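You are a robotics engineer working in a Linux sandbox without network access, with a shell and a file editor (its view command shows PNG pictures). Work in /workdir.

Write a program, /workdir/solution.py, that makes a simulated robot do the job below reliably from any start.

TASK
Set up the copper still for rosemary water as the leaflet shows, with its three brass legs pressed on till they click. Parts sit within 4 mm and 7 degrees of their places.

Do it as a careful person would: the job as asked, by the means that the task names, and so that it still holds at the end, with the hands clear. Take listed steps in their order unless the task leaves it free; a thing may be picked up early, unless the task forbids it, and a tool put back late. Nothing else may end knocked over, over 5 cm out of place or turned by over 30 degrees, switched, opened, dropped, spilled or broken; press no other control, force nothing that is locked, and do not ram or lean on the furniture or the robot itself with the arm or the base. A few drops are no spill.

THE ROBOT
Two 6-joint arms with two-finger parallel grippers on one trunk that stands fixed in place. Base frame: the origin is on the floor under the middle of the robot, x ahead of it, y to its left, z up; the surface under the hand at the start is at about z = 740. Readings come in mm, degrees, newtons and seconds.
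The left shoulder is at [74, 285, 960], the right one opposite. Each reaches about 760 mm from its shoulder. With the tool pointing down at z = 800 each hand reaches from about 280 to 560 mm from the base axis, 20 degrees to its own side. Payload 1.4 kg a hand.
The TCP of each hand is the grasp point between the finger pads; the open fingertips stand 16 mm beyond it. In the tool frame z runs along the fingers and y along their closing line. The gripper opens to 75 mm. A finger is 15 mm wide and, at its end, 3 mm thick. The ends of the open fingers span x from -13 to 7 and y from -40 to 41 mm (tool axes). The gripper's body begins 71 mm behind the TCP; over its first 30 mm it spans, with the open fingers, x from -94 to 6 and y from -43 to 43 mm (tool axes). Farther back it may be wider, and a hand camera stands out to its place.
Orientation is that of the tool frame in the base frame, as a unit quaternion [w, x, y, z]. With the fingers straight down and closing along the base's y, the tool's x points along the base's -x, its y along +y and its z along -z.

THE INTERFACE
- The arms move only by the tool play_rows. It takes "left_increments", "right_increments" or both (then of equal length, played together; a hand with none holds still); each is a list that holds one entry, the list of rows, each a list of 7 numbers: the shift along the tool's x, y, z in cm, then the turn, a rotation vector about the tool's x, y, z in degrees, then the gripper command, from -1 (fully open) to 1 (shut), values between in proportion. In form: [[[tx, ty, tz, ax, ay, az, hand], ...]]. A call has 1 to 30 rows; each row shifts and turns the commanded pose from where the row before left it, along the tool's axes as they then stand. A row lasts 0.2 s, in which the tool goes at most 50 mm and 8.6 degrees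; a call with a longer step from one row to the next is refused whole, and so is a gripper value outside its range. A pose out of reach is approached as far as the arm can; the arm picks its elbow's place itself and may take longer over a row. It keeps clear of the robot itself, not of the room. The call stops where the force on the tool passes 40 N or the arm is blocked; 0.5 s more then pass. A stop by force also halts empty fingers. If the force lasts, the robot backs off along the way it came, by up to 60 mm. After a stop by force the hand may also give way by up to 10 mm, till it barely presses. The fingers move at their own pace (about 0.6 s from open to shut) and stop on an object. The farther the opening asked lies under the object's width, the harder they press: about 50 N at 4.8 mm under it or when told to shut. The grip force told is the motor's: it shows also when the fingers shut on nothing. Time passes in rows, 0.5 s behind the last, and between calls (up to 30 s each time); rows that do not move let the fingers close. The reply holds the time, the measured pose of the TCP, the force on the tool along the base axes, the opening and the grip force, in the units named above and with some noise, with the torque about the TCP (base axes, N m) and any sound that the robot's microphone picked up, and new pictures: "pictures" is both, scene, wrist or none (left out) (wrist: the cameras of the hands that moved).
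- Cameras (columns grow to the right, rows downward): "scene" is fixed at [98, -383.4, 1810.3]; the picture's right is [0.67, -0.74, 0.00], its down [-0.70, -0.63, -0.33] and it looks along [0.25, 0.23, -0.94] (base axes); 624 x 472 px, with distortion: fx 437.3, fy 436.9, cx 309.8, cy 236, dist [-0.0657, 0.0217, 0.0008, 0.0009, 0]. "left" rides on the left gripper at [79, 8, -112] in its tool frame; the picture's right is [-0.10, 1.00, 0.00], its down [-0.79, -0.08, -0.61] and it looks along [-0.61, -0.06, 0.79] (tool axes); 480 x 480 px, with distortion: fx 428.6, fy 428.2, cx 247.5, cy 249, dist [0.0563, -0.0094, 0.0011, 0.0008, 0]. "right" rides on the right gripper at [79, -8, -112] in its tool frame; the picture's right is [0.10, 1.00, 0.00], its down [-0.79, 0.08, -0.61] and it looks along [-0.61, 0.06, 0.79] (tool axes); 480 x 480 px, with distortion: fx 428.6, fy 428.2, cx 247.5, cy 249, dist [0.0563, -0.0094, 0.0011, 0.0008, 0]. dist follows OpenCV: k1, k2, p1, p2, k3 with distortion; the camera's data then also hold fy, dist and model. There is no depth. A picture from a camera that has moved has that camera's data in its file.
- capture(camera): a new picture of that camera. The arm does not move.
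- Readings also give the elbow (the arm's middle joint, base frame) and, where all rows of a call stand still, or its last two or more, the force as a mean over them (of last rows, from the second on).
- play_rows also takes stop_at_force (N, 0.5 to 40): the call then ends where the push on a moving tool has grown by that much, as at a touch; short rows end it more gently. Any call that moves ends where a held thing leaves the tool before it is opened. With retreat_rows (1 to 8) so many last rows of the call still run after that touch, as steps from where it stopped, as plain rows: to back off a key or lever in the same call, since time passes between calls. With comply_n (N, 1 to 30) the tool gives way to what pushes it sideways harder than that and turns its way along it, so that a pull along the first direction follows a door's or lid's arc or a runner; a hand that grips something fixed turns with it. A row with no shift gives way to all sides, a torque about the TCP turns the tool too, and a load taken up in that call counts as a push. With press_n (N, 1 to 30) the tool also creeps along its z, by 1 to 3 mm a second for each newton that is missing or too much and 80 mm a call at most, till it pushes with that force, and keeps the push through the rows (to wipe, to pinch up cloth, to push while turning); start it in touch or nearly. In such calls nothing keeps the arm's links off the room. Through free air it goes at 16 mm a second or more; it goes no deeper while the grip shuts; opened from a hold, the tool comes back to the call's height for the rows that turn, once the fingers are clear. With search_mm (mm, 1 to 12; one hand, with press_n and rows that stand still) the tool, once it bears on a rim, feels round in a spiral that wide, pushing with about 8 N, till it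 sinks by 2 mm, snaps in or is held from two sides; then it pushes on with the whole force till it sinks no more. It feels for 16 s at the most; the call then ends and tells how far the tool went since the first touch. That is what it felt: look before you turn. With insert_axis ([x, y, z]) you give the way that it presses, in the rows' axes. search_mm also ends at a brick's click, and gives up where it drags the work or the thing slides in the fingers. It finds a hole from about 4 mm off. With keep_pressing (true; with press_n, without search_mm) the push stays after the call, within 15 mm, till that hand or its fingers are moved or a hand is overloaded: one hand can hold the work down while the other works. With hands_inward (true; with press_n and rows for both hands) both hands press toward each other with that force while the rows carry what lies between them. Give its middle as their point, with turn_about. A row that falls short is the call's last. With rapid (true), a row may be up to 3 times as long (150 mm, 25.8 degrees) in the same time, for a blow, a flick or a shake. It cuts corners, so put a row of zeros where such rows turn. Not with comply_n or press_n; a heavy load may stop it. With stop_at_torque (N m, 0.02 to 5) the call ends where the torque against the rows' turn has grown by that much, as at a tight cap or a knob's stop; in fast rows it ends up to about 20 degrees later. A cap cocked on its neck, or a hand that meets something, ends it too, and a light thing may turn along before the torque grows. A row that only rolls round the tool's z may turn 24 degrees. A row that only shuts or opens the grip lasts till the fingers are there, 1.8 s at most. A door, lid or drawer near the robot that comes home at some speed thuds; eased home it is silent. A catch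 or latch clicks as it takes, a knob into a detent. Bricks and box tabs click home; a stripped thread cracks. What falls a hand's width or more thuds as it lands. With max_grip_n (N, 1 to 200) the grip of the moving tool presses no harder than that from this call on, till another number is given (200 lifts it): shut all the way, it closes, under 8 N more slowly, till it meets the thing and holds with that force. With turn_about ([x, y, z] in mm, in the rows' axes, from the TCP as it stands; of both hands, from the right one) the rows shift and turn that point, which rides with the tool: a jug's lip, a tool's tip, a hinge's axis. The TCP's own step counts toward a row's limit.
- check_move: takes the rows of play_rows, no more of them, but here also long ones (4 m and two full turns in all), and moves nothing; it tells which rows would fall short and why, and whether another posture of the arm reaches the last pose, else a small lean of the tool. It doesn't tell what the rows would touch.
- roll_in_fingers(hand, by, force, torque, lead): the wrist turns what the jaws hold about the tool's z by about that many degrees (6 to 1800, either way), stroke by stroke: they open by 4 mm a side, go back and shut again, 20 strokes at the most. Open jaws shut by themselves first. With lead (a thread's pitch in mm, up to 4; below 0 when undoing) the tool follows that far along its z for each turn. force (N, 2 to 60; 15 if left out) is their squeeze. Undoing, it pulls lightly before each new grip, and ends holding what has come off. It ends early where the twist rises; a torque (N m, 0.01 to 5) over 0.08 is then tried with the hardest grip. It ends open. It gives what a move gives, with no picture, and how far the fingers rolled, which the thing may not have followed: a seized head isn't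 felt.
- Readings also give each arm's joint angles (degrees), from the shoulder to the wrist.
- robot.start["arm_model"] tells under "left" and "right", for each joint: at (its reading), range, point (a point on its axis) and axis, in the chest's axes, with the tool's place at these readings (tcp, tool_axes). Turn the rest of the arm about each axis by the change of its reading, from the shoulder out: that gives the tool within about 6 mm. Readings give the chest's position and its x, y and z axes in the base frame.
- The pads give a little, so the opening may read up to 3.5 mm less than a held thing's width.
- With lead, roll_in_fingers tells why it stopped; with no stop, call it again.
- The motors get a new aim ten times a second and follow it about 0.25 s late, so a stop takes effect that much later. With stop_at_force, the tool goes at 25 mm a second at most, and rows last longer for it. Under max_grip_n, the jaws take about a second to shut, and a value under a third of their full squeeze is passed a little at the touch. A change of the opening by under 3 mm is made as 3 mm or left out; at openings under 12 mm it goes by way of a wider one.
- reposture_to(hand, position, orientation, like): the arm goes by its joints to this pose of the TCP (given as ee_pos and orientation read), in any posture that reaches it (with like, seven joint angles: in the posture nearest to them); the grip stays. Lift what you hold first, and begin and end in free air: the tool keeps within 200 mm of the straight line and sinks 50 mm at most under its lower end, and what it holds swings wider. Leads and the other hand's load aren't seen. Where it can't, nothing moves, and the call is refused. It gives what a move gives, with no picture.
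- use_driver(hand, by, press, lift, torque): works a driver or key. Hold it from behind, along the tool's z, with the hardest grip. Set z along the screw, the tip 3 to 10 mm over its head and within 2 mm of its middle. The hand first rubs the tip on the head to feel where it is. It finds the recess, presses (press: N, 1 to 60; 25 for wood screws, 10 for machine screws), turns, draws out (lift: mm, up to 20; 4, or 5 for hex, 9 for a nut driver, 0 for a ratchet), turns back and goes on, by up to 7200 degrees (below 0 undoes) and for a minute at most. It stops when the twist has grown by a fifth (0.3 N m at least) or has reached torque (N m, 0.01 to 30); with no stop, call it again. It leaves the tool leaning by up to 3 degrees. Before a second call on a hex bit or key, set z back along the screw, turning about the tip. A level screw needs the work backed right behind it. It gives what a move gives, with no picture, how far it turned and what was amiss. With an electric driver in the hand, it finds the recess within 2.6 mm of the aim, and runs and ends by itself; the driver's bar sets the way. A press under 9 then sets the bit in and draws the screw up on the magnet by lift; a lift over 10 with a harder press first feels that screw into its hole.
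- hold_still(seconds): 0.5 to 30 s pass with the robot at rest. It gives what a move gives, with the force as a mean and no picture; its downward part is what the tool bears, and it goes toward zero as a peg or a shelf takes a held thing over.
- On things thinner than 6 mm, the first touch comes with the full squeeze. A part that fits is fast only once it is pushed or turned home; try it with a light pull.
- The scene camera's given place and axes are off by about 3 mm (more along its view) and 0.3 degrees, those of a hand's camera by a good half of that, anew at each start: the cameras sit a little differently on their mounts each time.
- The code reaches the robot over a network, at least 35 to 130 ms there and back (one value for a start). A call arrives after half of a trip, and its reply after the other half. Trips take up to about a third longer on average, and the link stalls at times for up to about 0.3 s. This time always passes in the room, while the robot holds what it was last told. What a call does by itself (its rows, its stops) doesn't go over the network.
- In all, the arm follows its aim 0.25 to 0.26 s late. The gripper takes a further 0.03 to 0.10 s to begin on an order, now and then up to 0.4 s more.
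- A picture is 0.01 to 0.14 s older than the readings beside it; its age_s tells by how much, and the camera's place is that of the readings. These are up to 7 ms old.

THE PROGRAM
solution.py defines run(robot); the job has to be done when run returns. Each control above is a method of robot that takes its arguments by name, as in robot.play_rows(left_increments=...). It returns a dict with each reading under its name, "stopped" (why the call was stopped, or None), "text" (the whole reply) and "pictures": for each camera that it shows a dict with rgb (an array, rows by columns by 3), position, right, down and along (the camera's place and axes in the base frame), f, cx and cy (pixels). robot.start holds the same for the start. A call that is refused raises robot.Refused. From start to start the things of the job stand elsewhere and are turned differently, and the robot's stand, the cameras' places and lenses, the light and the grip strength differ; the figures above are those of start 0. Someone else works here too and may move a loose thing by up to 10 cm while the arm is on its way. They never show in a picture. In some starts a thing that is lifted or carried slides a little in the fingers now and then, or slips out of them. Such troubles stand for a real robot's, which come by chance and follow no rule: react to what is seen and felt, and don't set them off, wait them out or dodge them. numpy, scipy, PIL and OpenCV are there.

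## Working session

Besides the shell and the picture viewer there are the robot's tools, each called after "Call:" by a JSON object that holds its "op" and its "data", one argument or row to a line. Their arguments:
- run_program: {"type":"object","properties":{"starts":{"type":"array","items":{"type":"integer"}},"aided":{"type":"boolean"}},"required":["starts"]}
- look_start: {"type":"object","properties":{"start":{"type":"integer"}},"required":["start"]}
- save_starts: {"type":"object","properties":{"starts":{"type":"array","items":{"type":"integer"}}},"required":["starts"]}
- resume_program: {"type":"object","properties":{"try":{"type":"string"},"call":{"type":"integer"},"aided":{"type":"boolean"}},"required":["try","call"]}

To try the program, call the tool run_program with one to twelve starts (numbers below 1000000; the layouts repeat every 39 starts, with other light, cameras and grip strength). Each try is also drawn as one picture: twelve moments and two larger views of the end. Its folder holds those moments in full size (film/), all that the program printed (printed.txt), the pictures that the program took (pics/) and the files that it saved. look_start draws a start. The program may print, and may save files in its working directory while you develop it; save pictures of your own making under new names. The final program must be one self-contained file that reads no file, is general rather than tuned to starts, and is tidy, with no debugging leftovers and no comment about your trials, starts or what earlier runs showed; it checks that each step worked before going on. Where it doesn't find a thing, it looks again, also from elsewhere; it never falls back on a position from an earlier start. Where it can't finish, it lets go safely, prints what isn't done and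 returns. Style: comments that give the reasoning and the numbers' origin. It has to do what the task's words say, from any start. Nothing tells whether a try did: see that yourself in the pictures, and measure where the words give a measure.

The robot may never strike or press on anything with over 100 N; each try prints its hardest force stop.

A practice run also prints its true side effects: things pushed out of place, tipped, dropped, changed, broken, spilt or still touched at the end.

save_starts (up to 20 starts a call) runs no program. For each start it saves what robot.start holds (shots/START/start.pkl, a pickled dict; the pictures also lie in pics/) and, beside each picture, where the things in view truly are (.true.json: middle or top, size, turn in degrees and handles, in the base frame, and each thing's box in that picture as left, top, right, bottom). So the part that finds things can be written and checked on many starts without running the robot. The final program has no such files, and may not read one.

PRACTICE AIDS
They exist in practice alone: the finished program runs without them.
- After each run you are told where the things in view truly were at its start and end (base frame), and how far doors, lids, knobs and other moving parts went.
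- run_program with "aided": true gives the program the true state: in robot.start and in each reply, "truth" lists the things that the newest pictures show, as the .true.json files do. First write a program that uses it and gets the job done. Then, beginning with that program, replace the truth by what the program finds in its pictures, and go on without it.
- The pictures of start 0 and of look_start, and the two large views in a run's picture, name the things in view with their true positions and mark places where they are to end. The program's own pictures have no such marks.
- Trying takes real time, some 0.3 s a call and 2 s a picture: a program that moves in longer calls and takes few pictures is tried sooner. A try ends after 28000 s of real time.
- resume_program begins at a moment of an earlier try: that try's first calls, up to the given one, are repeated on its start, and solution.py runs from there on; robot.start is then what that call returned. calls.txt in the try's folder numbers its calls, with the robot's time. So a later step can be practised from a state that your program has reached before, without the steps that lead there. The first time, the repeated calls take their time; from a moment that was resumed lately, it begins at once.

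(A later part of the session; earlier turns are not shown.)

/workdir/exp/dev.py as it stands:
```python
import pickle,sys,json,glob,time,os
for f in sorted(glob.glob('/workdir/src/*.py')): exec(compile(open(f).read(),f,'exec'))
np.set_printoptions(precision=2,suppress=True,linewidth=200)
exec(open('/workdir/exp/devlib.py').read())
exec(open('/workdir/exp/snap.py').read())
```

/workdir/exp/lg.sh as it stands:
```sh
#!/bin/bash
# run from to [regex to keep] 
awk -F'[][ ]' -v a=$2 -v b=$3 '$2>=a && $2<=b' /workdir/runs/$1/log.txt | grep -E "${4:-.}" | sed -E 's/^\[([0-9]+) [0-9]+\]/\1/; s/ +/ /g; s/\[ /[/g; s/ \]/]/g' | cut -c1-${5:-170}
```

Call:
{"op": "run_program", "data": {
  "starts": [15,22],
  "aided": true
}}

```text
start 15: the program ran to its end; ended at 73 s after 56 calls; force stops 0; side effects: none; picture: runs/019_start15/film.png
truly, at the start (base frame, mm): still plinth middle [493.0, -40.0, 764.0], turned -90.0 degrees; copper boiler middle [553.0, 182.0, 783.0], turned -90.0 degrees; red seal middle [438.0, 185.0, 753.0], turned -90.0 degrees; copper column middle [574.0, 353.0, 779.0], turned -179.0 degrees; herb basket middle [346.0, 192.0, 780.0], turned -90.0 degrees; red seal middle [393.0, 290.0, 753.0], turned 164.0 degrees; copper dome middle [490.0, 315.0, 779.0], turned 164.0 degrees; blue bottle middle [323.0, -221.0, 775.0], turned -180.0 degrees; drip cone middle [334.0, -468.0, 756.0], turned -66.0 degrees; cooler cradle middle [589.0, -277.0, 756.0], turned -92.0 degrees; copper cooler middle [616.0, -426.0, 778.0], turned 158.0 degrees; copper coil middle [541.0, -470.0, 787.0], turned 176.0 degrees; arched pipe middle [353.0, -40.0, 785.0], turned -90.0 degrees; dial thermometer middle [484.0, -403.0, 763.0],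 turned 156.0 degrees; brass leg middle [433.0, -230.0, 798.0], turned -90.0 degrees; brass leg middle [433.0, -276.0, 798.0], turned -90.0 degrees
truly, at the end (base frame, mm): still plinth middle [493.0, -40.0, 764.0], turned -90.0 degrees; copper boiler middle [553.0, 182.0, 783.0], turned -90.0 degrees; red seal middle [438.0, 185.0, 753.0], turned -90.0 degrees; copper column middle [574.0, 353.0, 779.0], turned -179.0 degrees; herb basket middle [346.0, 192.0, 780.0], turned -90.0 degrees; red seal middle [393.0, 290.0, 753.0], turned 164.0 degrees; copper dome middle [490.0, 315.0, 779.0], turned 164.0 degrees; blue bottle middle [323.0, -221.0, 775.0], turned -180.0 degrees; cooler cradle middle [589.0, -277.0, 756.0], turned -92.0 degrees; copper cooler middle [616.0, -426.0, 778.0], turned 158.0 degrees; copper coil middle [541.0, -470.0, 787.0], turned 176.0 degrees; arched pipe middle [353.0, -40.0, 785.0], turned -90.0 degrees; dial thermometer middle [484.0, -403.0, 763.0], turned 156.0 degrees; brass leg middle [433.0, -230.0, 798.0], turned -90.0 degrees; brass leg middle [433.0, -276.0, 798.0], turned -90.0 degrees; brass leg middle [433.0, -322.0, 798.0], turned -90.0 degrees
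FAILED survey Trouble("the left hand's camera does not make out the plinth")

start 22: the program ran to its end; ended at 2205 s after 1210 calls; force stops 0; side effects: none; picture: runs/019_start22/film.png
truly, at the start (base frame, mm): still plinth middle [393.0, -90.0, 764.0], turned -90.0 degrees; copper boiler middle [453.0, 132.0, 783.0], turned -90.0 degrees; red seal middle [338.0, 135.0, 753.0], turned -90.0 degrees; copper column middle [490.0, 300.0, 779.0], turned 156.0 degrees; herb basket middle [246.0, 142.0, 780.0], turned -90.0 degrees; red seal middle [256.0, 282.0, 753.0], turned -99.0 degrees; copper dome middle [389.0, 238.0, 779.0], turned -152.0 degrees; blue bottle middle [207.0, -129.0, 775.0], turned 116.0 degrees; drip cone middle [304.0, -444.0, 764.0], turned -131.0 degrees; cooler cradle middle [450.0, -322.0, 756.0], turned -90.0 degrees; copper cooler middle [481.0, -464.0, 778.0], turned 131.0 degrees; copper coil middle [223.0, -516.0, 787.0], turned -97.0 degrees; arched pipe middle [253.0, -90.0, 785.0], turned -90.0 degrees; dial thermometer middle [345.0, -523.0, 755.0], turned 81.0 degrees; brass leg middle [333.0, -280.0, 798.0], turned -90.0 degrees; brass leg middle [333.0, -326.0, 798.0], turned -90.0 degrees
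truly, at the end (base frame, mm): still plinth middle [393.0, -90.0, 764.0], turned -90.0 degrees; copper boiler middle [393.0, -22.0, 803.0], turned -108.0 degrees; red seal middle [394.0, -22.0, 835.0], turned -92.0 degrees; copper column middle [394.0, -22.0, 860.0], turned 109.0 degrees; red seal middle [394.0, -21.0, 888.0], turned -83.0 degrees; copper dome middle [394.0, -21.0, 913.0], turned 171.0 degrees; blue bottle middle [393.0, -156.0, 795.0], turned 144.0 degrees; cooler cradle middle [394.0, -163.0, 869.0], turned -90.0 degrees; copper cooler middle [394.0, -155.0, 895.0], turned -178.0 degrees; copper coil middle [394.0, -155.0, 898.0], turned -8.0 degrees; arched pipe middle [394.0, -88.0, 967.0], turned -90.0 degrees; dial thermometer middle [394.0, -87.0, 1002.0], turned 145.0 degrees; brass leg middle [393.0, -202.0, 819.0], turned -78.0 degrees; brass leg middle [353.0, -133.0, 819.0], turned -59.0 degrees; still kit board middle [358.0, -90.0, 754.0], turned -90.0 degrees; still leaflet middle [677.0, -154.0, 873.0], turned -95.0 degrees
[844] cradle the fingers do not get round the cradle
[1043] pipe the pipe is not where it was
[1210] thermometer review: upper seal
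[1210] thermometer review: dome
[1210] thermometer review: pipe
[1210] thermometer review: thermometer
[1210] thermometer no hand can bring the upper seal to its place
[1210] thermometer no hand can bring the upper seal to its place
[1210] thermometer no hand can bring the upper seal to its place
[1210] thermometer no hand can bring the upper seal to its place
[1210] thermometer no hand can bring the upper seal to its place
[1210] thermometer no hand can bring the upper seal to its place
[1210] thermometer no hand can bring the upper seal to its place
FAILED thermometer RuntimeError('dev cap')
```

View /workdir/runs/019_start22/film.png

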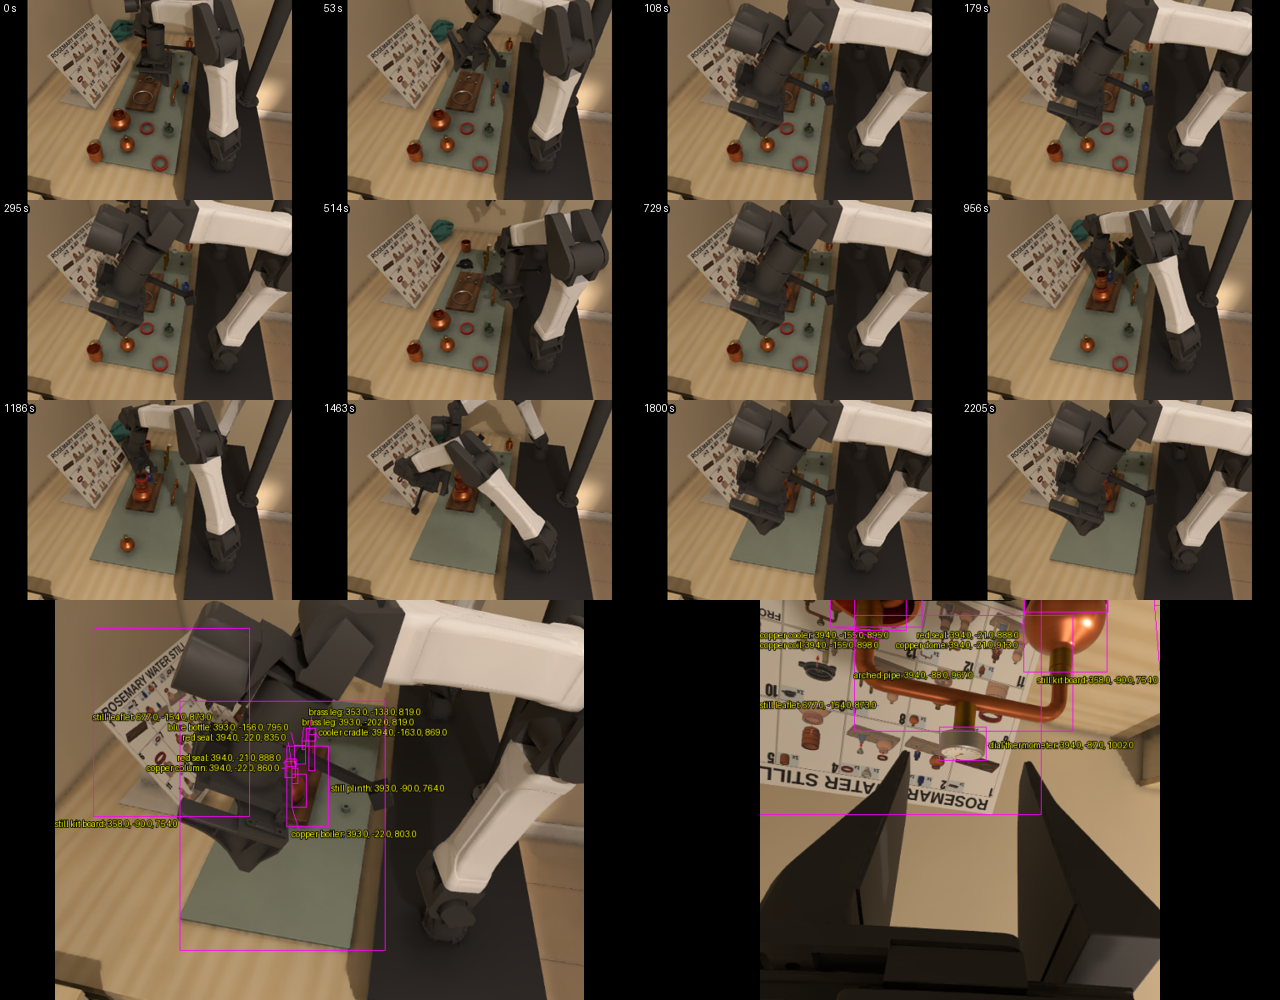

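```bash
cd /workdir && cat runs/019_start15/log.txt | cut -c1-170 | head -60; exp/lg.sh 019_start22 700 1300 'plan|hover|seen|rele|TROU|END' 200 | head -90
```

```text
[8 18]   see l plinth q 0.63 e 0.75 n 504 chi 23 [ 50.4 -25.6  -7.4   1.2   0.4 -19.4]
[11 25]   see l plinth q 0.23 e 0.49 n 462 chi 2 [-1.3 -3.3 -0.2 -0.6  0.1 -0.3]
[14 28]   see l plinth q 0.21 e 0.48 n 459 chi 1 [-1.5 -3.4  0.2 -0.4  0.2 -0.2]
[17 31]   see l plinth q 0.21 e 0.48 n 479 chi 2 [-1.1 -3.5  0.  -0.5  0.2 -0.2]
[20 34]   see l plinth q 0.22 e 0.48 n 471 chi 0 [-1.4 -3.6 -0.4 -0.5  0.3 -0.2]
[23 37]   see l plinth q 0.21 e 0.47 n 460 chi 0 [-1.3 -3.  -0.7 -0.6  0.3  0.1]
[26 40]   see l plinth q 0.21 e 0.48 n 457 chi 0 [-1.  -3.1 -0.3 -0.6  0.1 -0.1]
[29 44]   see l plinth q 0.21 e 0.46 n 463 chi 0 [-0.6 -0.6  0.4 -0.3 -0.2  1.9]
[32 47]   see l plinth q 0.21 e 0.48 n 461 chi 0 [-1.2 -2.9 -0.8 -0.5  0.3  0.1]
[35 50]   see l plinth q 0.21 e 0.47 n 471 chi 0 [-1.6 -3.3 -1.  -0.7  0.4  0.2]
[38 53]   see l plinth q 0.22 e 0.48 n 460 chi 0 [-1.3 -3.5 -1.  -0.6  0.4 -0.2]
[41 56]   see l plinth q 0.21 e 0.47 n 462 chi 0 [-1.3 -3.2 -0.6 -0.7  0.2  0.2]
[44 60]   see l plinth q 0.21 e 0.47 n 452 chi 0 [-1.1 -3.2 -0.7 -0.6  0.3  0.2]
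[47 63]   see l plinth q 0.21 e 0.47 n 450 chi 0 [-0.8 -3.2 -0.1 -0.7 -0.1  0.2]
[50 66]   see l plinth q 0.21 e 0.47 n 466 chi 0 [-1.3 -2.1 -1.1 -0.8  0.3  1.1]
[53 70]   see l plinth q 0.21 e 0.47 n 465 chi 0 [-1.2 -1.5 -1.  -0.7  0.3  1.5]
[56 73]   see l plinth q 0.21 e 0.47 n 467 chi 0 [-1.  -2.8 -0.7 -0.7  0.2  0.4]
[56 73] Traceback (most recent call last):
  File "solution.py", line 2190, in run
    try: C.build();C.finish();print('undone:',[s.name for s in C.undone()])
         ~~~~~~~^^
  File "solution.py", line 2071, in build
    self.plinth or self.survey()
                   ~~~~~~~~~~~^^
  File "solution.py", line 2165, in _s
    def _s(self): TAG[0]='survey';_survey(self);report(self,'SURVEY')
                                  ~~~~~~~^^^^^^
  File "solution.py", line 1743, in survey
    views = self.find_board([view for arm in self.arms for view in self.calibrate(arm)])
                                                                   ~~~~~~~~~~~~~~^^^^^
  File "solution.py", line 1622, in calibrate
    raise Trouble(f"the {arm.side} hand's camera does not make out the plinth")
<run_path>.Trouble: the left hand's camera does not make out the plinth

[56 73] END cpu 6 1 plint [ -3.9 140.7  -0.4] T0/0
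701 hover leg 1 [3.07 0.42 0.] 3.06 0.79 [2.72 15.18 0.45] [1, 2, 3]
708 hover leg 1 [0.06 -0.21 0.] -0.0 0.26 [0.21 14.78 0.48] [1, 2, 3]
713 seen [0.15 -0.05 1.1] [0.16 1.1 0.44]
721 released leg 1 [0.08 0.04 0.38]
721 plan leg 2 4.42 right 10 14 23 False [332.36 -372.94 798.07]
759 hover leg 2 [-0.27 0.47 0.] -0.04 0.44 [1.16 16.22 0.28] [1, 2, 3]
764 seen [0.25 0.17 0.94] [0.3 0.94 0.13]
771 released leg 2 [0.1 0.05 0.32]
771 plan leg 3 4.44 right 10 14 0 False [332.17 -327.03 798.23]
807 hover leg 3 [1.41 0.35 0.] 1.39 0.69 [0.94 15.41 0.31] [1, 2, 3]
812 seen [-0.35 0.27 0.89] [0.44 0.89 0.23]
820 released leg 3 [0.04 0.04 0.42]
820 plan cradle 4.7 right 10 69 0 False [455.03 -312.07 755.59]
844 TROUBLE the fingers do not get round the cradle
844 plan cradle 5.0 right 30 69 23 False [455.42 -312.13 755.18]
877 hover cradle [-0.42 -0.11 -0.] -0.42 0.17 [1.02 13.35 0.21] [1, 2, 3]
882 seen [0.41 0.36 -0.03] [0.55 -0.03 0.3]
885 released cradle [0.75 -0.11 0.15]
885 plan cooler 4.41 right 10 60 23 False [480.03 -464.36 777.52]
925 hover cooler [2.34 0.64 0.] 2.39 0.16 [1.34 11.44 0.14] [1, 2, 3]
929 hover cooler [0.4 0.33 0.] 0.5 0.08 [0.83 13.92 0.3] [1, 2, 3]
934 seen [-0.55 -0.06 0.3] [0.56 0.3 0.43]
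937 released cooler [0.75 0.78 0.39]
937 plan coil 4.55 right 20 16 20 False [222.63 -516.72 787.04]
974 hover coil [1.45 0.63 -0.] 1.58 2.13 [2.5 21.65 0.77] [2, 3]
981 hover coil [0.68 0.22 -0.] 0.71 0.82 [0.88 21.42 0.48] [2, 3]
986 seen [-0.32 1.89 1.35] [1.92 1.35 1.14]
989 released coil [2.08 0.9 0.99]
989 plan pipe 4.86 right 20 14 20 False [251.49 -91.13 785.11]
1035 hover pipe [0.49 0.31 -0.] 0.58 0.48 [0.32 16.13 0.15] [1, 2, 3]
1040 seen [-3.44 0.84 1.] [3.54 1. 0.14]
1043 released pipe [3.21 0.22 0.35]
1043 TROUBLE the pipe is not where it was
1048 plan pipe 4.79 right 40 14 20 False [392.87 -91.05 966.68]
1077 hover pipe [-0.23 -0.35 -0.] -0.39 0.18 [0.92 17.57 0.26] [2, 3]
1087 seen [2.23 2.84 11.26] [3.61 11.26 1.94]
1099 hover pipe [-1.18 -1.03 -0.] -1.55 0.24 [1.5 15.51 0.31] [2, 3]
1103 hover pipe [0.33 -0.06 -0.] 0.24 0.47 [0.22 14.67 0.4] [2, 3]
1113 seen [1.78 -0.29 6.58] [1.8 6.58 0.58]
1127 hover pipe [0.13 0.5 0.] 0.38 0.55 [0.4 14. 0.53] [2, 3]
1138 seen [0.17 -1.38 -0.31] [1.87 -0.31 0.2]
1141 released pipe [1.77 0.01 0.17]
1141 plan thermometer 4.64 right 30 30 22 False [346.47 -525.42 752.84]
1178 hover thermometer [-0.1 -0.18 0.] -0.18 0.98 [0.79 15.55 2.01] [1, 2, 3]
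1184 hover thermometer [-0.35 -0.63 -0.] -0.64 0.38 [0.87 18.63 0.36] [1, 2, 3]
1189 seen [0.14 0.02 0.23] [0.14 0.23 0.46]
1192 released thermometer [0.36 0.38 0.94]
1210 TROUBLE review: upper seal
1210 TROUBLE review: dome
1210 TROUBLE review: pipe
1210 TROUBLE review: thermometer
1210 TROUBLE no hand can bring the upper seal to its place
1210 TROUBLE no hand can bring the upper seal to its place
1210 TROUBLE no hand can bring the upper seal to its place
1210 TROUBLE no hand can bring the upper seal to its place
1210 TROUBLE no hand can bring the upper seal to its place
1210 TROUBLE no hand can bring the upper seal to its place
1210 TROUBLE no hand can bring the upper seal to its place
1211 END cpu 124 18 plint [-1.3 -0.9 -0.3] T0/0; board [-1.5 -1.5 -0.5] T0/0; drip [-0.9 -1.1 0.1] T0/0; leg [-1. -1. -0.8] T0/0; leg [-0.8 -0.9 -0.8] T0/0; leg [-1.1 -0.7 -1.] T0/0; cradl [-1.4 6.5 -
```

```bash
cd /workdir && cat exp/show.py | head -40; python exp/show.py 019_start15 8,11 - 480; exp/lg.sh 019_start22 1189 1210 'see' 120 | awk '{print $1,$3,$4,$5,$6,$7,$8,$9,$10,$11,$12,$13,$14,$15,$16,$17,$18,$19,$20}' | grep -E 'seal|dome|column|pipe|plinth' | head -50; exp/lg.sh 019_start22 1211 1211 END 1200
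```

```text
exec(open('/workdir/exp/dev.py').read())
"show.py RUN n,n,n [kind|-] [size] : crops with and without dots"
L=load(sys.argv[1]);ns=[int(x) for x in sys.argv[2].split(',')];name=sys.argv[3] if len(sys.argv)>3 and sys.argv[3]!='-' else None
size=int(sys.argv[4]) if len(sys.argv)>4 else 300
S=[s for s in L['snaps'] if s['n'] in ns]
def crop(s):
    n=[g['name'] for g in s['sights'] if name and g['name'].startswith(name)]
    return around(s,n[0],1.7) if n else None
ims=[overlay(s,dots=False,crop=crop(s),size=size) for s in S]+[overlay(s,crop=crop(s),size=size) for s in S]
montage(ims,len(S))
1189 l pipe q 0.72 e 0.76 n 310 chi 1 [-0. 0. -0.1 0. 0. -0.]  
1192 r pipe q 0.78 e 0.80 n 284 chi 1 [-0.1 0.3 -0.2 0. 0. -0.]  
1198 r plinth q 0.50 e 0.61 n 276 chi 0 [-0.2 -0.1 -0. -0. 0. 0.]  
1198 r seal q 0.44 e 0.71 n 37 chi 0 [-0.1 0. 0. -0. -0. 0.]  
1198 r seal q 0.47 e 0.73 n 33 chi 0 [-0.2 0.6 -0. 0.1 0.3 0.]  
1198 r column q 0.79 e 0.82 n 77 chi 6 [-0.3 0. 0.2 0. -0. 0.1]  
1198 r seal q 0.22 e 0.43 n 32 chi 2 [-0.1 0.1 0.2 -0. 0. 0.]  
1198 r seal q 0.44 e 0.66 n 25 chi 2 [-1.4 1.6 -2. -3.2 7.6 0.]  
1201 r plinth q 0.80 e 0.85 n 21 chi 0 [-0.2 0. 0.1 0. 0. 0.]  
1201 r dome q 0.63 e 0.67 n 126 chi 15 [1.8 0.6 1.6 2. 0.7 -0.1]  
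1201 r pipe q 0.76 e 0.76 n 157 chi 0 [0.1 0.1 0. 0. -0. 0.]  
1204 r plinth q 0.70 e 0.75 n 60 chi 1 [-0.4 -0.5 -0.5 -0.1 0.1 -0.]  
1207 r plinth q 0.75 e 0.78 n 63 chi 0 [0.1 0. -0. -0. 0. -0.]  
1211 END cpu 124 18 plint [-1.3 -0.9 -0.3] T0/0; board [-1.5 -1.5 -0.5] T0/0; drip [-0.9 -1.1 0.1] T0/0; leg [-1. -1. -0.8] T0/0; leg [-0.8 -0.9 -0.8] T0/0; leg [-1.1 -0.7 -1.] T0/0; cradl [-1.4 6.5 -0.8] T0/0; coole [-1.7 -1.4 0.1] T0/0; bottl [-1.5 -1. -0.5] T0/0; pipe [-0.1 -0.5 -0.3] T0/0; boile [-1.2 -1.9 -0.4] T0/0; seal [-0.6 -2.6 -1.1] T7/0; coil [-1.2 -0.2 -0.9] T1/0; therm [0.3 -1.1 0.1] T1/0; dome [3.1 1.7 -1.7] T8/0; seal [-1.4 -1.8 0.] T0/0; colum [-1.5 -2.3 -0.5] T0/0; herb [-0.9 -2.4 -1.1] T0/0
```

View /workdir/v/o.png

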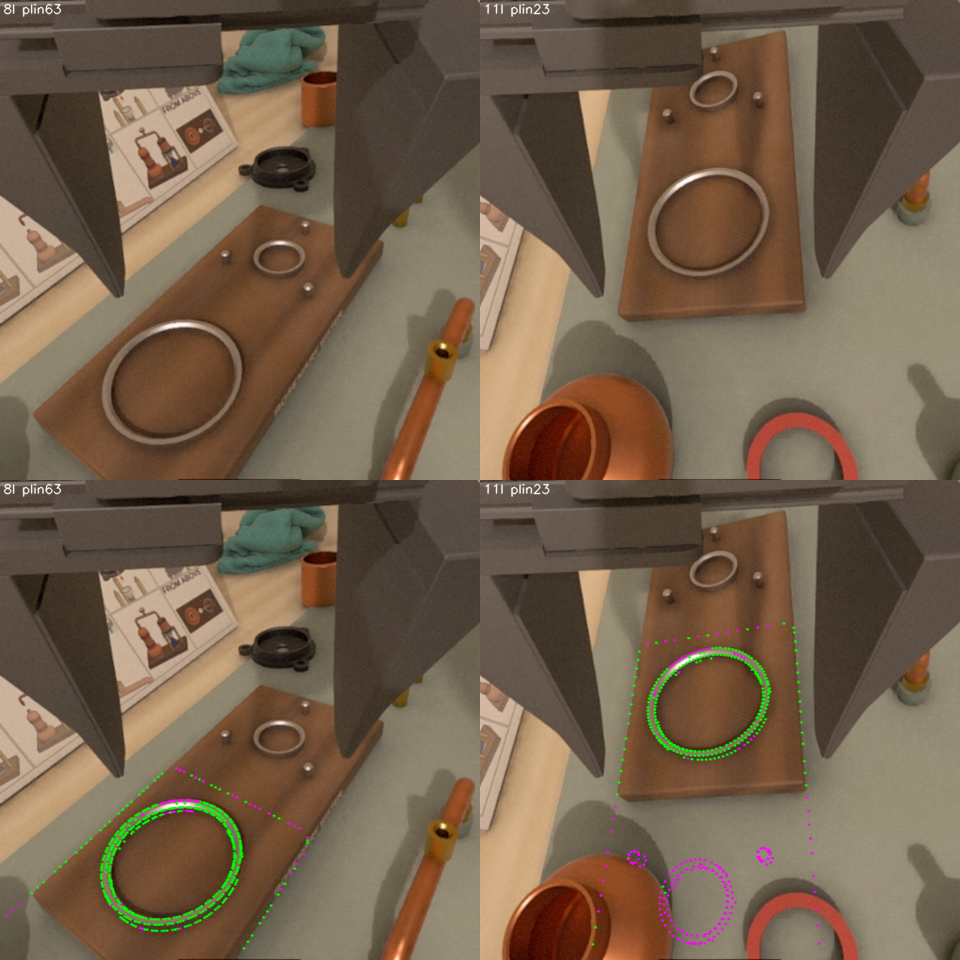

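```bash
cd /workdir && cat exp/truth.py; python exp/truth.py 019_start22 975 1141 coil plinth | awk 'NR%3==0' | cut -c1-150 | head -30;  python exp/truth.py 019_start22 1020 1141 pipe dome | awk 'NR%2==0' | cut -c1-150 | head -30; exp/lg.sh 019_start22 820 848 'reach|TROU'
```

```text
exec(open('/workdir/exp/dev.py').read())
"truth.py RUN FROM TO name1 name2 : true and believed offset of name1 against name2"
NAMES={'still plinth':'plinth','copper boiler':'boiler','red seal':'seal','copper column':'column','herb basket':'herb basket','copper dome':'dome','blue bottle':'bottle','drip cone':'drip cone','cooler cradle':'cradle','copper cooler':'cooler','copper coil':'coil','arched pipe':'pipe','dial thermometer':'thermometer','brass leg':'leg','still kit board':'board'}
KINDS={k.name:k for k in list(globals().values()) if isinstance(k,Kind)}
L=pickle.load(open('/workdir/runs/'+sys.argv[1]+'/log.pkl','rb'));a,b=sys.argv[4:6];known={}
for s in L['snaps']:
    for t in s['truth'] or []: known.setdefault(NAMES.get(t['name']),[]);
    cur={}
    for t in s['truth'] or []: cur.setdefault(NAMES.get(t['name']),[]).append(t)
    known.update(cur)
    if not int(sys.argv[2])<=s['n']<=int(sys.argv[3]): continue
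    mid=lambda n,T: apply(T,KINDS[n].shape.centre*[0,0,1])
    pairs=[(mid(a,T),T,mid(b,U)) for n,T in s['things'] if n==a for m,U in s['things'] if m==b and U is not T]
    if not pairs or not known.get(a) or not known.get(b): continue
    p,T,q=min(pairs,key=lambda x:norm(x[0]-x[2]))
    ta=min(known[a],key=lambda t:norm(t['centre']-p));tb=min(known[b],key=lambda t:norm(t['centre']-q))
    d=np.subtract(ta['centre'],tb['centre'])
    print(s['n'],s['side'][0],'true',d.round(1),'tilt',ta.get('tilt',0),' err',(p-q-d).round(1),'tilt %.1f'%angle(T[:3,2],Z),'' if a in cur else '(old)',' '.join('%s%.2f'%(x['name'][:3],x['q']) for x in s['sights']))
985 r true [  0. -65. 134.] tilt 0  err [0.4 0.6 0.1] tilt 1.1  pli0.35 pli0.34 coo0.77 coi0.67
995 r true [  0. -65. 134.] tilt 0  err [0.7 0.7 0.1] tilt 1.0  pli0.53 pip0.75
1005 r true [  0. -65. 134.] tilt 0  err [0.7 0.7 0.1] tilt 1.0  pip0.71
1016 r true [  0. -65. 134.] tilt 0  err [0.6 0.6 0.2] tilt 1.0  pli0.72 dom0.82 coi0.86 pip0.76
1034 r true [  0. -65. 134.] tilt 0  err [ 0.9  0.7 -0.6] tilt 0.9  pli0.77 dom0.83 coi0.85 pip0.72
1040 l true [  0. -65. 134.] tilt 1  err [ 3.8 -0.5 -1. ] tilt 5.4  dom0.74 coi0.46 pip0.79
1051 r true [  0. -65. 134.] tilt 1  err [ 3.8 -0.4 -1. ] tilt 5.5  pli0.71 pip0.72
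1061 r true [  0. -65. 134.] tilt 0  err [ 3.7 -0.4 -1. ] tilt 5.5  pip0.73
1073 l true [  0. -65. 134.] tilt 0  err [ 4.2 -0.8 -1.1] tilt 4.1  dom0.77 coi0.46 pip0.82
1080 r true [  4. -64. 135.] tilt 6  err [ 0.3 -2.  -2.2] tilt 3.7  dom0.78 pip0.74
1084 l true [  0. -65. 134.] tilt 0  err [3.2 1.3 0.1] tilt 7.7  dom0.75 coi0.49 pip0.80
1089 r true [  1. -65. 134.] tilt 0  err [ 2.1  0.9 -0.1] tilt 8.3  dom0.79 pip0.75
1099 l true [  1. -65. 134.] tilt 0  err [-0.2  0.7 -0.3] tilt 0.5  dom0.77 coi0.81 pip0.80
1106 r true [  1. -65. 134.] tilt 1  err [-0.5  1.4 -0.2] tilt 0.4  dom0.78 pip0.72
1110 l true [  1. -64. 134.] tilt 2  err [-1.   2.2  0.1] tilt 0.9  dom0.78 coi0.54 pip0.82
1115 r true [  1. -65. 134.] tilt 0  err [-1.4  4.1  0.2] tilt 1.2  dom0.82 pip0.74
1127 l true [  1. -65. 134.] tilt 0  err [-1.3  3.8  0.1] tilt 1.2  dom0.66 coi0.84 pip0.81
1133 r true [  1. -64. 134.] tilt 1  err [-1.5  3.3  0.2] tilt 1.2  dom0.81 pip0.73
1138 l true [  1. -65. 134.] tilt 0  err [-1.3  4.2  0.1] tilt 1.2  dom0.51 coi0.82 pip0.80
1024 l true [ -3. -68.  82.] tilt 1  err [ 1.2  0.3 -0. ] tilt 0.6  dom0.77 coi0.79 pip0.82
1035 l true [ -1. -65.  70.] tilt 0  err [ 0.8 -0.1  0.5] tilt 0.2  dom0.74 coi0.82 pip0.79
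1040 l true [ -1. -66.  55.] tilt 0  err [ 0.7  0.  -0.1] tilt 0.1  dom0.74 coi0.46 pip0.79
1048 r true [ -1. -66.  54.] tilt 0  err [1.1 0.2 0.2] tilt 0.3  pip0.71
1055 r true [ -1. -66.  54.] tilt 0  err [1.  0.2 0.2] tilt 0.3  pip0.77
1061 r true [ -3. -67.  78.] tilt 1  err [ 1.   0.1 -0.5] tilt 1.2  pip0.73
1069 l true [  0. -67.  82.] tilt 0  err [ 1.6 -0.6 -0.2] tilt 0.7  dom0.74 coi0.49 pip0.81
1076 r true [  2. -66.  71.] tilt 0  err [ 1.3 -0.1  0.4] tilt 0.2  dom0.81 pip0.75
1080 r true [  9. -64.  65.] tilt 2  err [ 0.5 -0.7  0.3] tilt 1.3  dom0.78 pip0.74
1083 r true [  7. -60.  65.] tilt 3  err [-0.  -0.6 -0.2] tilt 2.0  dom0.81 pip0.75
1086 r true [  4. -62.  65.] tilt 2  err [ 1.5 -0.4  0.4] tilt 1.7  dom0.78 pip0.74
1089 r true [  2. -63.  84.] tilt 1  err [ 0.9 -0.6  0.2] tilt 1.1  dom0.79 pip0.75
1098 r true [  0. -64.  70.] tilt 0  err [ 1.2 -0.5  0. ] tilt 0.3  dom0.81 pip0.75
1102 r true [ -1. -64.  69.] tilt 0  err [ 0.7 -1.1  0.3] tilt 0.4  dom0.81 pip0.73
1106 r true [  1. -65.  62.] tilt 1  err [ 0.5  0.5 -0.8] tilt 0.4  dom0.78 pip0.72
1109 r true [  1. -65.  62.] tilt 1  err [ 0.4 -0.  -0.9] tilt 0.5  dom0.83 pip0.73
1112 r true [  1. -65.  61.] tilt 1  err [ 0.1 -0.2  0.2] tilt 0.5  dom0.81 pip0.74
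1115 r true [  0. -64.  87.] tilt 1  err [1.  0.1 0.2] tilt 0.8  dom0.82 pip0.74
1126 r true [ -1. -65.  69.] tilt 0  err [ 0.3 -0.1  0. ] tilt 0.6  dom0.79 pip0.74
1130 r true [  0. -65.  61.] tilt 1  err [ 1.3  0.6 -0.4] tilt 0.7  dom0.81 pip0.73
1133 r true [  0. -65.  61.] tilt 1  err [-0.1 -1.2  0.3] tilt 0.7  dom0.81 pip0.73
1137 r true [  0. -67.  54.] tilt 0  err [-0.5 -0.2  0.5] tilt 0.5  dom0.82 pip0.74
1141 r true [  0. -67.  54.] tilt 0  err [-0.2  0.2  0.6] tilt 0.2  dom0.81 pip0.77
833 reach [0.55 -0.31 1.86]
836 reach [2.06 0.19 -2.31]
839 reach [-3.17 -0.1 -0.75]
842 reach [3.9 0.25 1.75]
844 TROUBLE the fingers do not get round the cradle
```

```bash
cd /workdir && cat src/d_pic.py
```

```text
# ----------------------------------------------------------------------------------------------
# Pictures
# ----------------------------------------------------------------------------------------------
# A colour is (light, tint, warmth): log brightness, log red/green less 0.4 of the warmth (the share
# that goes with a lamp's colour), log green/blue; all relative to the grey fingers, which removes
# exposure and cast. Material, mean and spread, as measured on the kit:
COLOURS = np.array([
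    [MAT, 0.98, -0.110, 0.00, 0.25, 0.016, 0.035],
    [TABLE, 1.28, 0.016, 0.12, 0.25, 0.016, 0.04],
    [WOOD, 0.45, 0.172, 0.23, 0.30, 0.030, 0.07],
    [COPPER, 0.55, 0.36, 0.57, 0.40, 0.07, 0.16],
    [COPPER, 1.30, 0.24, 0.28, 0.30, 0.07, 0.12],       # its glare
    [COPPER, -0.10, 1.00, 0.80, 0.40, 0.45, 0.35],      # its hollows
    [BRASS, 0.40, -0.20, 1.15, 0.35, 0.16, 0.33],
    [RED, 0.55, 0.92, 0.11, 0.35, 0.10, 0.08],
    [BLUE, 0.30, -0.05, -0.60, 0.45, 0.15, 0.28],
    [BLUE, 0.65, 0.03, -0.12, 0.30, 0.08, 0.16],        # its sides, which mirror the table
    [STEEL, 1.00, 0.008, 0.01, 0.35, 0.028, 0.07],
    [BLACK, -0.30, 0.005, -0.03, 0.45, 0.04, 0.07],
    [BLACK, -0.25, 0.10, 0.06, 0.30, 0.05, 0.08],       # beside copper
    [WHITE, 1.10, -0.005, -0.055, 0.45, 0.018, 0.045],
    [WHITE, 0.85, 0.010, 0.04, 0.35, 0.020, 0.05],      # its underside, lit by the table
    [HERB, 0.15, -0.41, 0.30, 0.30, 0.07, 0.08],
    [MIRROR, 0.78, -0.09, 0.01, 0.25, 0.025, 0.04],     # bright steel over the mat
    [MIRROR, 0.80, 0.00, 0.06, 0.30, 0.035, 0.05]])     # and elsewhere
SHADE = np.array([-0.9, 0, 0.11])       # in the hand's shadow there is only the room's warmer light


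def colour_features(rgb):
    r, g, b = np.moveaxis(np.log(rgb + 4), -1, 0)      # the 4 keeps the grain of dark pixels small
    return np.stack([np.log(rgb.mean(-1) + 4), r - g - 0.4 * (g - b), g - b], -1)


def colour_bin(colour):
    """Index into the table of likenesses; the bins are finest near grey, where materials crowd."""
    light = np.clip(colour[..., 0] * 6 + 12.5, 0, 31).astype(np.int32)
    hue = np.clip(np.arcsinh(colour[..., 1:] * np.float32([14, 10])) * 7 + 28.5, 0, 55).astype(np.int32)
    return (light * 56 + hue[..., 0]) * 56 + hue[..., 1]


@functools.lru_cache(maxsize=None)
def likeness_table():
    """For each material and colour bin how well they fit: 1 for the material that fits best."""
    hues = np.sinh((np.arange(56) - 28) / 7)
    colours = np.stack(grid((np.arange(32) - 12) / 6, hues / 14, hues / 10), -1)
    fits = np.zeros((OTHER, len(colours)))
    for material, *row in COLOURS:
        for shade, share in ((0, 1), (SHADE, 0.3 * (material != BLACK))):
            odds = np.sum(((colours - shade - row[:3]) / row[3:]) ** 2, -1)
            fits[int(material)] += share * (1 + odds / 5) ** -4 / np.sqrt(np.prod(row[3:]))
    return np.sqrt(np.concatenate([fits / fits.max(0), np.ones_like(fits[:1])])).astype(np.float32)


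def sample(image, uv):
    flat = np.ascontiguousarray(uv.reshape(len(uv), -1, 2), np.float32)
    out = cv2.remap(image, flat, None, cv2.INTER_LINEAR, borderMode=cv2.BORDER_REPLICATE)
    return out.reshape(uv.shape[:-1] + image.shape[2:])


class Lens:
    def __init__(self, data):
        self.focal = np.array([data["f"], data.get("fy", data["f"])], float)
        self.middle = np.array([data["cx"], data["cy"]], float) - 0.5
        self.dist = np.array(data.get("dist", np.zeros(5)), float)
        self.size = np.array(np.shape(data["rgb"])[1::-1])

    def project(self, points):
        """Pixels of points in the camera's frame (OpenCV's lens model)."""
        x, y = np.moveaxis(points[..., :2] / np.maximum(points[..., 2:], 1), -1, 0)
        k1, k2, p1, p2, k3 = self.dist
        rr = np.minimum(x * x + y * y, 2)
        gain = 1 + rr * (k1 + rr * (k2 + rr * k3))
        return np.stack([x * gain + 2 * p1 * x * y + p2 * (rr + 2 * x * x),
                         y * gain + 2 * p2 * x * y + p1 * (rr + 2 * y * y)], -1) * self.focal + self.middle

    def rays(self, uv):
        flat = (uv - self.middle) / self.focal
        points = np.concatenate([flat, np.ones_like(flat[..., :1])], -1)
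        for _ in range(2):
            points[..., :2] += (uv - self.project(points)) / self.focal
        return unit(points)


class Picture(Lens):
    def __init__(self, data, mount, opening):
        super().__init__(data)
        hand = np.zeros(self.size[::-1], np.uint8)
        for hull in hand_shape(opening).hulls[:-2]:
            corners = self.project(apply(inv(mount), hull.corners))
            cv2.fillConvexPoly(hand, cv2.convexHull(corners.round().astype(np.int32)), 1)
        outside = cv2.distanceTransform(1 - hand, cv2.DIST_L2, 3)
        self.free = outside > 4 + np.arange(self.size[1])[:, None] ** 2 / 25000     # nearer is less sure
        self.rgb = cv2.GaussianBlur(np.asarray(data["rgb"], np.float32), (0, 0), 0.8)
        self.grey = colour_features(np.median(self.rgb[cv2.erode(hand, np.ones((25, 25))) > 0][::7], 0))
        self.colour = colour_features(cv2.GaussianBlur(self.rgb, (0, 0), 0.6)) - self.grey
        self.colour -= self._lighting()
        self.bin = colour_bin(self.colour)

    def _lighting(self):
        """The light changes over the table, and is not the fingers'. Mat, table and plinth show how."""
        off = self.colour[5::10, 5::10, None] - COLOURS[:3, 1:4]
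        light, blur = np.zeros(3), functools.partial(cv2.GaussianBlur, ksize=(0, 0), sigmaX=8, borderType=0)
        for spread in ([0.6, 0.035, 0.12], [0.5, 0.025, 0.08], [0.4, 0.02, 0.06]):
            weight = self.free[5::10, 5::10, None] / (1 + np.sum(((off - light[..., None, :]) / spread) ** 2, -1)) ** 2
            light = blur(np.sum(off * weight[..., None], 2)) / (blur(weight.sum(2)) + 0.003)[..., None]
        return cv2.resize(light.astype(np.float32), self.free.shape[::-1])

    def clear(self, uv):
        inside = np.all((uv > 3) & (uv < self.size - 4), -1)
        u, v = np.moveaxis(np.where(inside[..., None], uv + 0.5, 0).astype(int), -1, 0)
        return inside & self.free[v, u]

    def likeness(self, material, uv):
        """The fit of the colour at uv (n, ..., 2) to each row's material (n)."""
        u, v = np.moveaxis(np.clip(uv + 0.5, 0, self.size - 1).astype(int), -1, 0)
        return likeness_table()[material.reshape((-1,) + (1,) * (u.ndim - 1)), self.bin[v, u]]


class Outline:
    """The visible edges of a shape at pose T in the camera, with the materials on both sides."""

    def __init__(self, picture, shape, T, others, most=600):
        points, tangents, active = shape.edges(-T[:3, 3] @ T[:3, :3])
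        source = np.flatnonzero(active & (shape.trust > 0))
        at = apply(T, points[source])
        uv = picture.project(at)
        keep = np.flatnonzero((at[:, 2] > 30) & picture.clear(uv))
        # Samples closer than 3 px along an edge would only repeat each other.
        stride = max(1.0, 3 * norm(apply(T, shape.centre)) / picture.focal[0] / shape.SPACING * (not shape.hulls),
                     len(keep) / most)
        keep = keep[np.arange(0, len(keep) - 0.5, stride).astype(int)]
        source, at, uv = source[keep], at[keep], uv[keep]
        along = picture.project(at + 0.2 * tangents[source] @ T[:3, :3].T) - uv
        normal = unit(along)[:, ::-1] * [1, -1]
        rays = picture.rays(np.concatenate([uv - 1.5 * normal, uv + 1.5 * normal]))
        distance, material, index = (a.reshape(2, -1) for a in trace([(shape, T)] + others, rays))
        pixel = norm(at) / picture.focal[0]
        # An edge shows if the shape is there on one side, and the sight gets that far on one side.
        seen = np.any(index == 0, 0) & (distance.max(0) > norm(at) - 0.7 - 3 * pixel)
        seen &= ~np.any((index != 0) & (distance < norm(at) - 4), 0) & (norm(along) > 0.05 / pixel)
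        seen &= shape.hit(-T[:3, 3] @ T[:3, :3], unit(at) @ T[:3, :3])[0] > norm(at) - 4
        # A faint edge (one material) right beside a plain one (two materials) would snap to that.
        strong = (material[0] != material[1]) & ~((material.max(0) == MIRROR) & (material.min(0) <= TABLE))
        if np.any(seen & strong):
            seen &= strong | (cKDTree(uv[seen & strong]).query(uv)[0] > 3.5)
        self.source, self.uv, self.normal = source[seen], uv[seen], normal[seen]
        self.local, self.material, self.own = points[self.source], material[:, seen], index[:, seen] == 0
        self.weight = np.where(strong[seen], 1, 0.35) * shape.trust[self.source]

    def __len__(self):
        return len(self.uv)

    def response(self, picture, uv, rows=slice(None)):
        """Contrast across the edges if they lay at uv (n, ..., 2), and a merit from 0 to 1.

        The merit grows with the contrast (half at a twentieth of the brightness) and with the fit
        of the colours on both sides; what lies behind the shape is less certain and counts less."""
        shape = (-1,) + (1,) * (uv.ndim - 2)
        normal = self.normal[rows].reshape(shape + (2,))
        before, after = sample(picture.rgb, uv - 0.8 * normal), sample(picture.rgb, uv + 0.8 * normal)
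        contrast = norm(after - before)
        merit = picture.clear(uv) / (1 + ((0.0144 * (before + after).sum(-1) + 2.5) / (contrast + 1e-3)) ** 2)
        for k, sign in enumerate((-1, 1)):
            floor = np.where(self.own[k, rows], 0.12, 0.35).reshape(shape)
            merit = merit * (floor + (1 - floor) * picture.likeness(self.material[k, rows], uv + sign * 2 * normal))
        return contrast, merit

    def candidates(self, picture, reach):
        """Along each normal, the offsets (px) of the peaks of contrast and their merits."""
        s = np.arange(-reach, reach + 0.1, 0.7)
        contrast, merit = self.response(picture, self.uv[:, None] + s[:, None] * self.normal[:, None])
        a, b, c = contrast[:, :-2], contrast[:, 1:-1], contrast[:, 2:]
        offset = s[1:-1] + 0.7 * np.clip(0.5 * (c - a) / np.maximum(2 * b - a - c, 1e-6), -0.5, 0.5)
        merit = ((b > a) & (b >= c)) * merit[:, 1:-1]
        order = np.argsort(-merit, 1)[:, :5]
        return np.take_along_axis(offset, order, 1), np.take_along_axis(merit, order, 1)

    def jacobian(self, picture, T):
        """Pixels along each normal for a step of the pose."""
        at = apply(T, self.local)
        flat = self.normal * picture.focal / at[:, 2:]
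        shift = np.c_[flat, -np.sum(flat * at[:, :2], 1) / at[:, 2]] @ T[:3, :3]
        return np.c_[shift, np.cross(self.local, shift) * RAD]


class Sighting:
    """The pose of a shape whose edges fit a picture best, given a guess and its covariance.

    quality is the share of the edges that were found (0 to 1), information tells how sharply they
    fix the pose, and step leads from the guess to it."""
    FEWEST = 14

    def __init__(self, picture, shape, guess, cov, others, start=np.zeros(6)):
        self.guess, self.pose, self.step, self.quality = guess, stepped(guess, start), start, 0.0
        self.outline = Outline(picture, shape, self.pose, others)
        if not self.visible:
            return
        J, rest = self.outline.jacobian(picture, self.pose), cov
        if np.percentile(np.sum(J @ cov * J, 1), 90) > 2.5 ** 2:
            rest = self._slide(picture, cov)
        self.doubt = np.sqrt(np.percentile(np.sum(J @ rest * J, 1), 90))
        # From wide to narrow, each edge is drawn to the peaks near it in proportion to their merits.
        rounds = ((31.5, (16, 12, 9)), (18.9, (9, 7, 5)), (10.5, (5, 3.5, 2.5)), (6.3, (2.5, 1.8, 1.2)),
                  (3.5, (1.1, 0.8, 0.7)))
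        prior = np.linalg.inv(cov)
        for reach, widths in rounds[np.sum(self.doubt < np.array([8, 4.5, 2])):]:
            if self.step is not start:
                self.outline = Outline(picture, shape, self.pose, others)
            if not self.visible:
                return
            offset, merit = self.outline.candidates(picture, reach)
            # The 7th unknown: blur and glare make a silhouette look up to half a pixel fat or thin.
            J = np.c_[self.outline.jacobian(picture, self.pose), -np.diff(1.0 * self.outline.own, axis=0).T]
            x, before, P = np.zeros(7), np.r_[self.step, 0], block_diag(prior, 0.3 ** -2)
            for width in np.repeat(widths, 3):
                share = merit * np.exp(-0.5 * ((offset - (J @ x)[:, None]) / width) ** 2)
                share /= share.sum(1, keepdims=True) + 0.1
                weight = self.outline.weight / width ** 2 / 2
                H = J.T @ ((weight * share.sum(1))[:, None] * J)
                x = np.linalg.solve(H + P, J.T @ (weight * np.sum(share * offset, 1)) - P @ before)
            self.step = self.step + x[:6]
            self.pose = stepped(guess, self.step)
        self.found = share.sum(1)
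        self.edge = np.average(self.found, weights=self.outline.weight)
        self.fill = self._fill(picture, shape, others)
        self.quality = self.edge * self.fill
        # Hundreds of edges would claim hundredths of a mm; the models and the light allow only this.
        H = H[:6, :6] - np.outer(H[6, :6], H[6, :6]) / (H[6, 6] + P[6, 6])
        sight, A = -self.pose[:3, 3] @ self.pose[:3, :3] - shape.centre, adjoint(pose(p=shape.centre))
        floor = block_diag(0.1 ** 2 * np.eye(3) + 0.002 ** 2 * np.outer(sight, sight),
                           (8 / shape.radius) ** 2 * np.eye(3))
        damping = np.linalg.inv(np.eye(6) + H @ A @ floor @ A.T)
        self.information = damping @ H
        self.step = np.linalg.solve(self.information + prior, damping @ (H + prior) @ self.step)
        self.pose, self.surprise = stepped(guess, self.step), self.step @ prior @ self.step

    @property
    def visible(self):
        return len(self.outline) >= self.FEWEST

    def _fill(self, picture, shape, others):
        """How well the colours within the outline fit."""
        uv = self.outline.uv
        uv = np.stack(grid(*np.linspace(uv.min(0), uv.max(0), 18).T), 1)
        _, material, index = trace([(shape, self.pose)] + others, picture.rays(uv))
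        inside = (index == 0) & picture.clear(uv)
        return (picture.likeness(material[inside], uv[inside]).sum() + 1) / (inside.sum() + 1.5)

    def _slide(self, picture, cov):
        """Shift the whole outline over the part of the picture where it may be. Gives the doubt that is left."""
        middle = self.outline.local.mean(0)
        nudged = apply(stepped(self.pose, np.eye(6) * 0.01), middle[None])[:, 0]
        G = (picture.project(nudged) - picture.project(apply(self.pose, middle))).T / 0.01
        C = G @ cov @ G.T + np.eye(2)
        spread = np.sqrt(np.diag(C))
        shifts = np.stack(grid(*[np.arange(-3.5 * s, 3.5 * s, max(1.2, np.sqrt(spread.prod()) / 9)) for s in spread]), 1)
        odds = np.sum(shifts @ np.linalg.inv(C) * shifts, 1)
        shifts, odds = shifts[odds < 12], odds[odds < 12]
        rows = slice(None, None, 1 + len(self.outline) // 100)
        merit = self.outline.response(picture, self.outline.uv[rows, None] + shifts, rows)[1]
        best = np.argmax(self.outline.weight[rows] @ merit * (1 - 0.01 * odds))
        self.step = self.step + cov @ G.T @ np.linalg.solve(C, shifts[best])
        self.pose = stepped(self.guess, self.step)
        return cov - cov @ G.T @ np.linalg.solve(C, G @ cov)
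```

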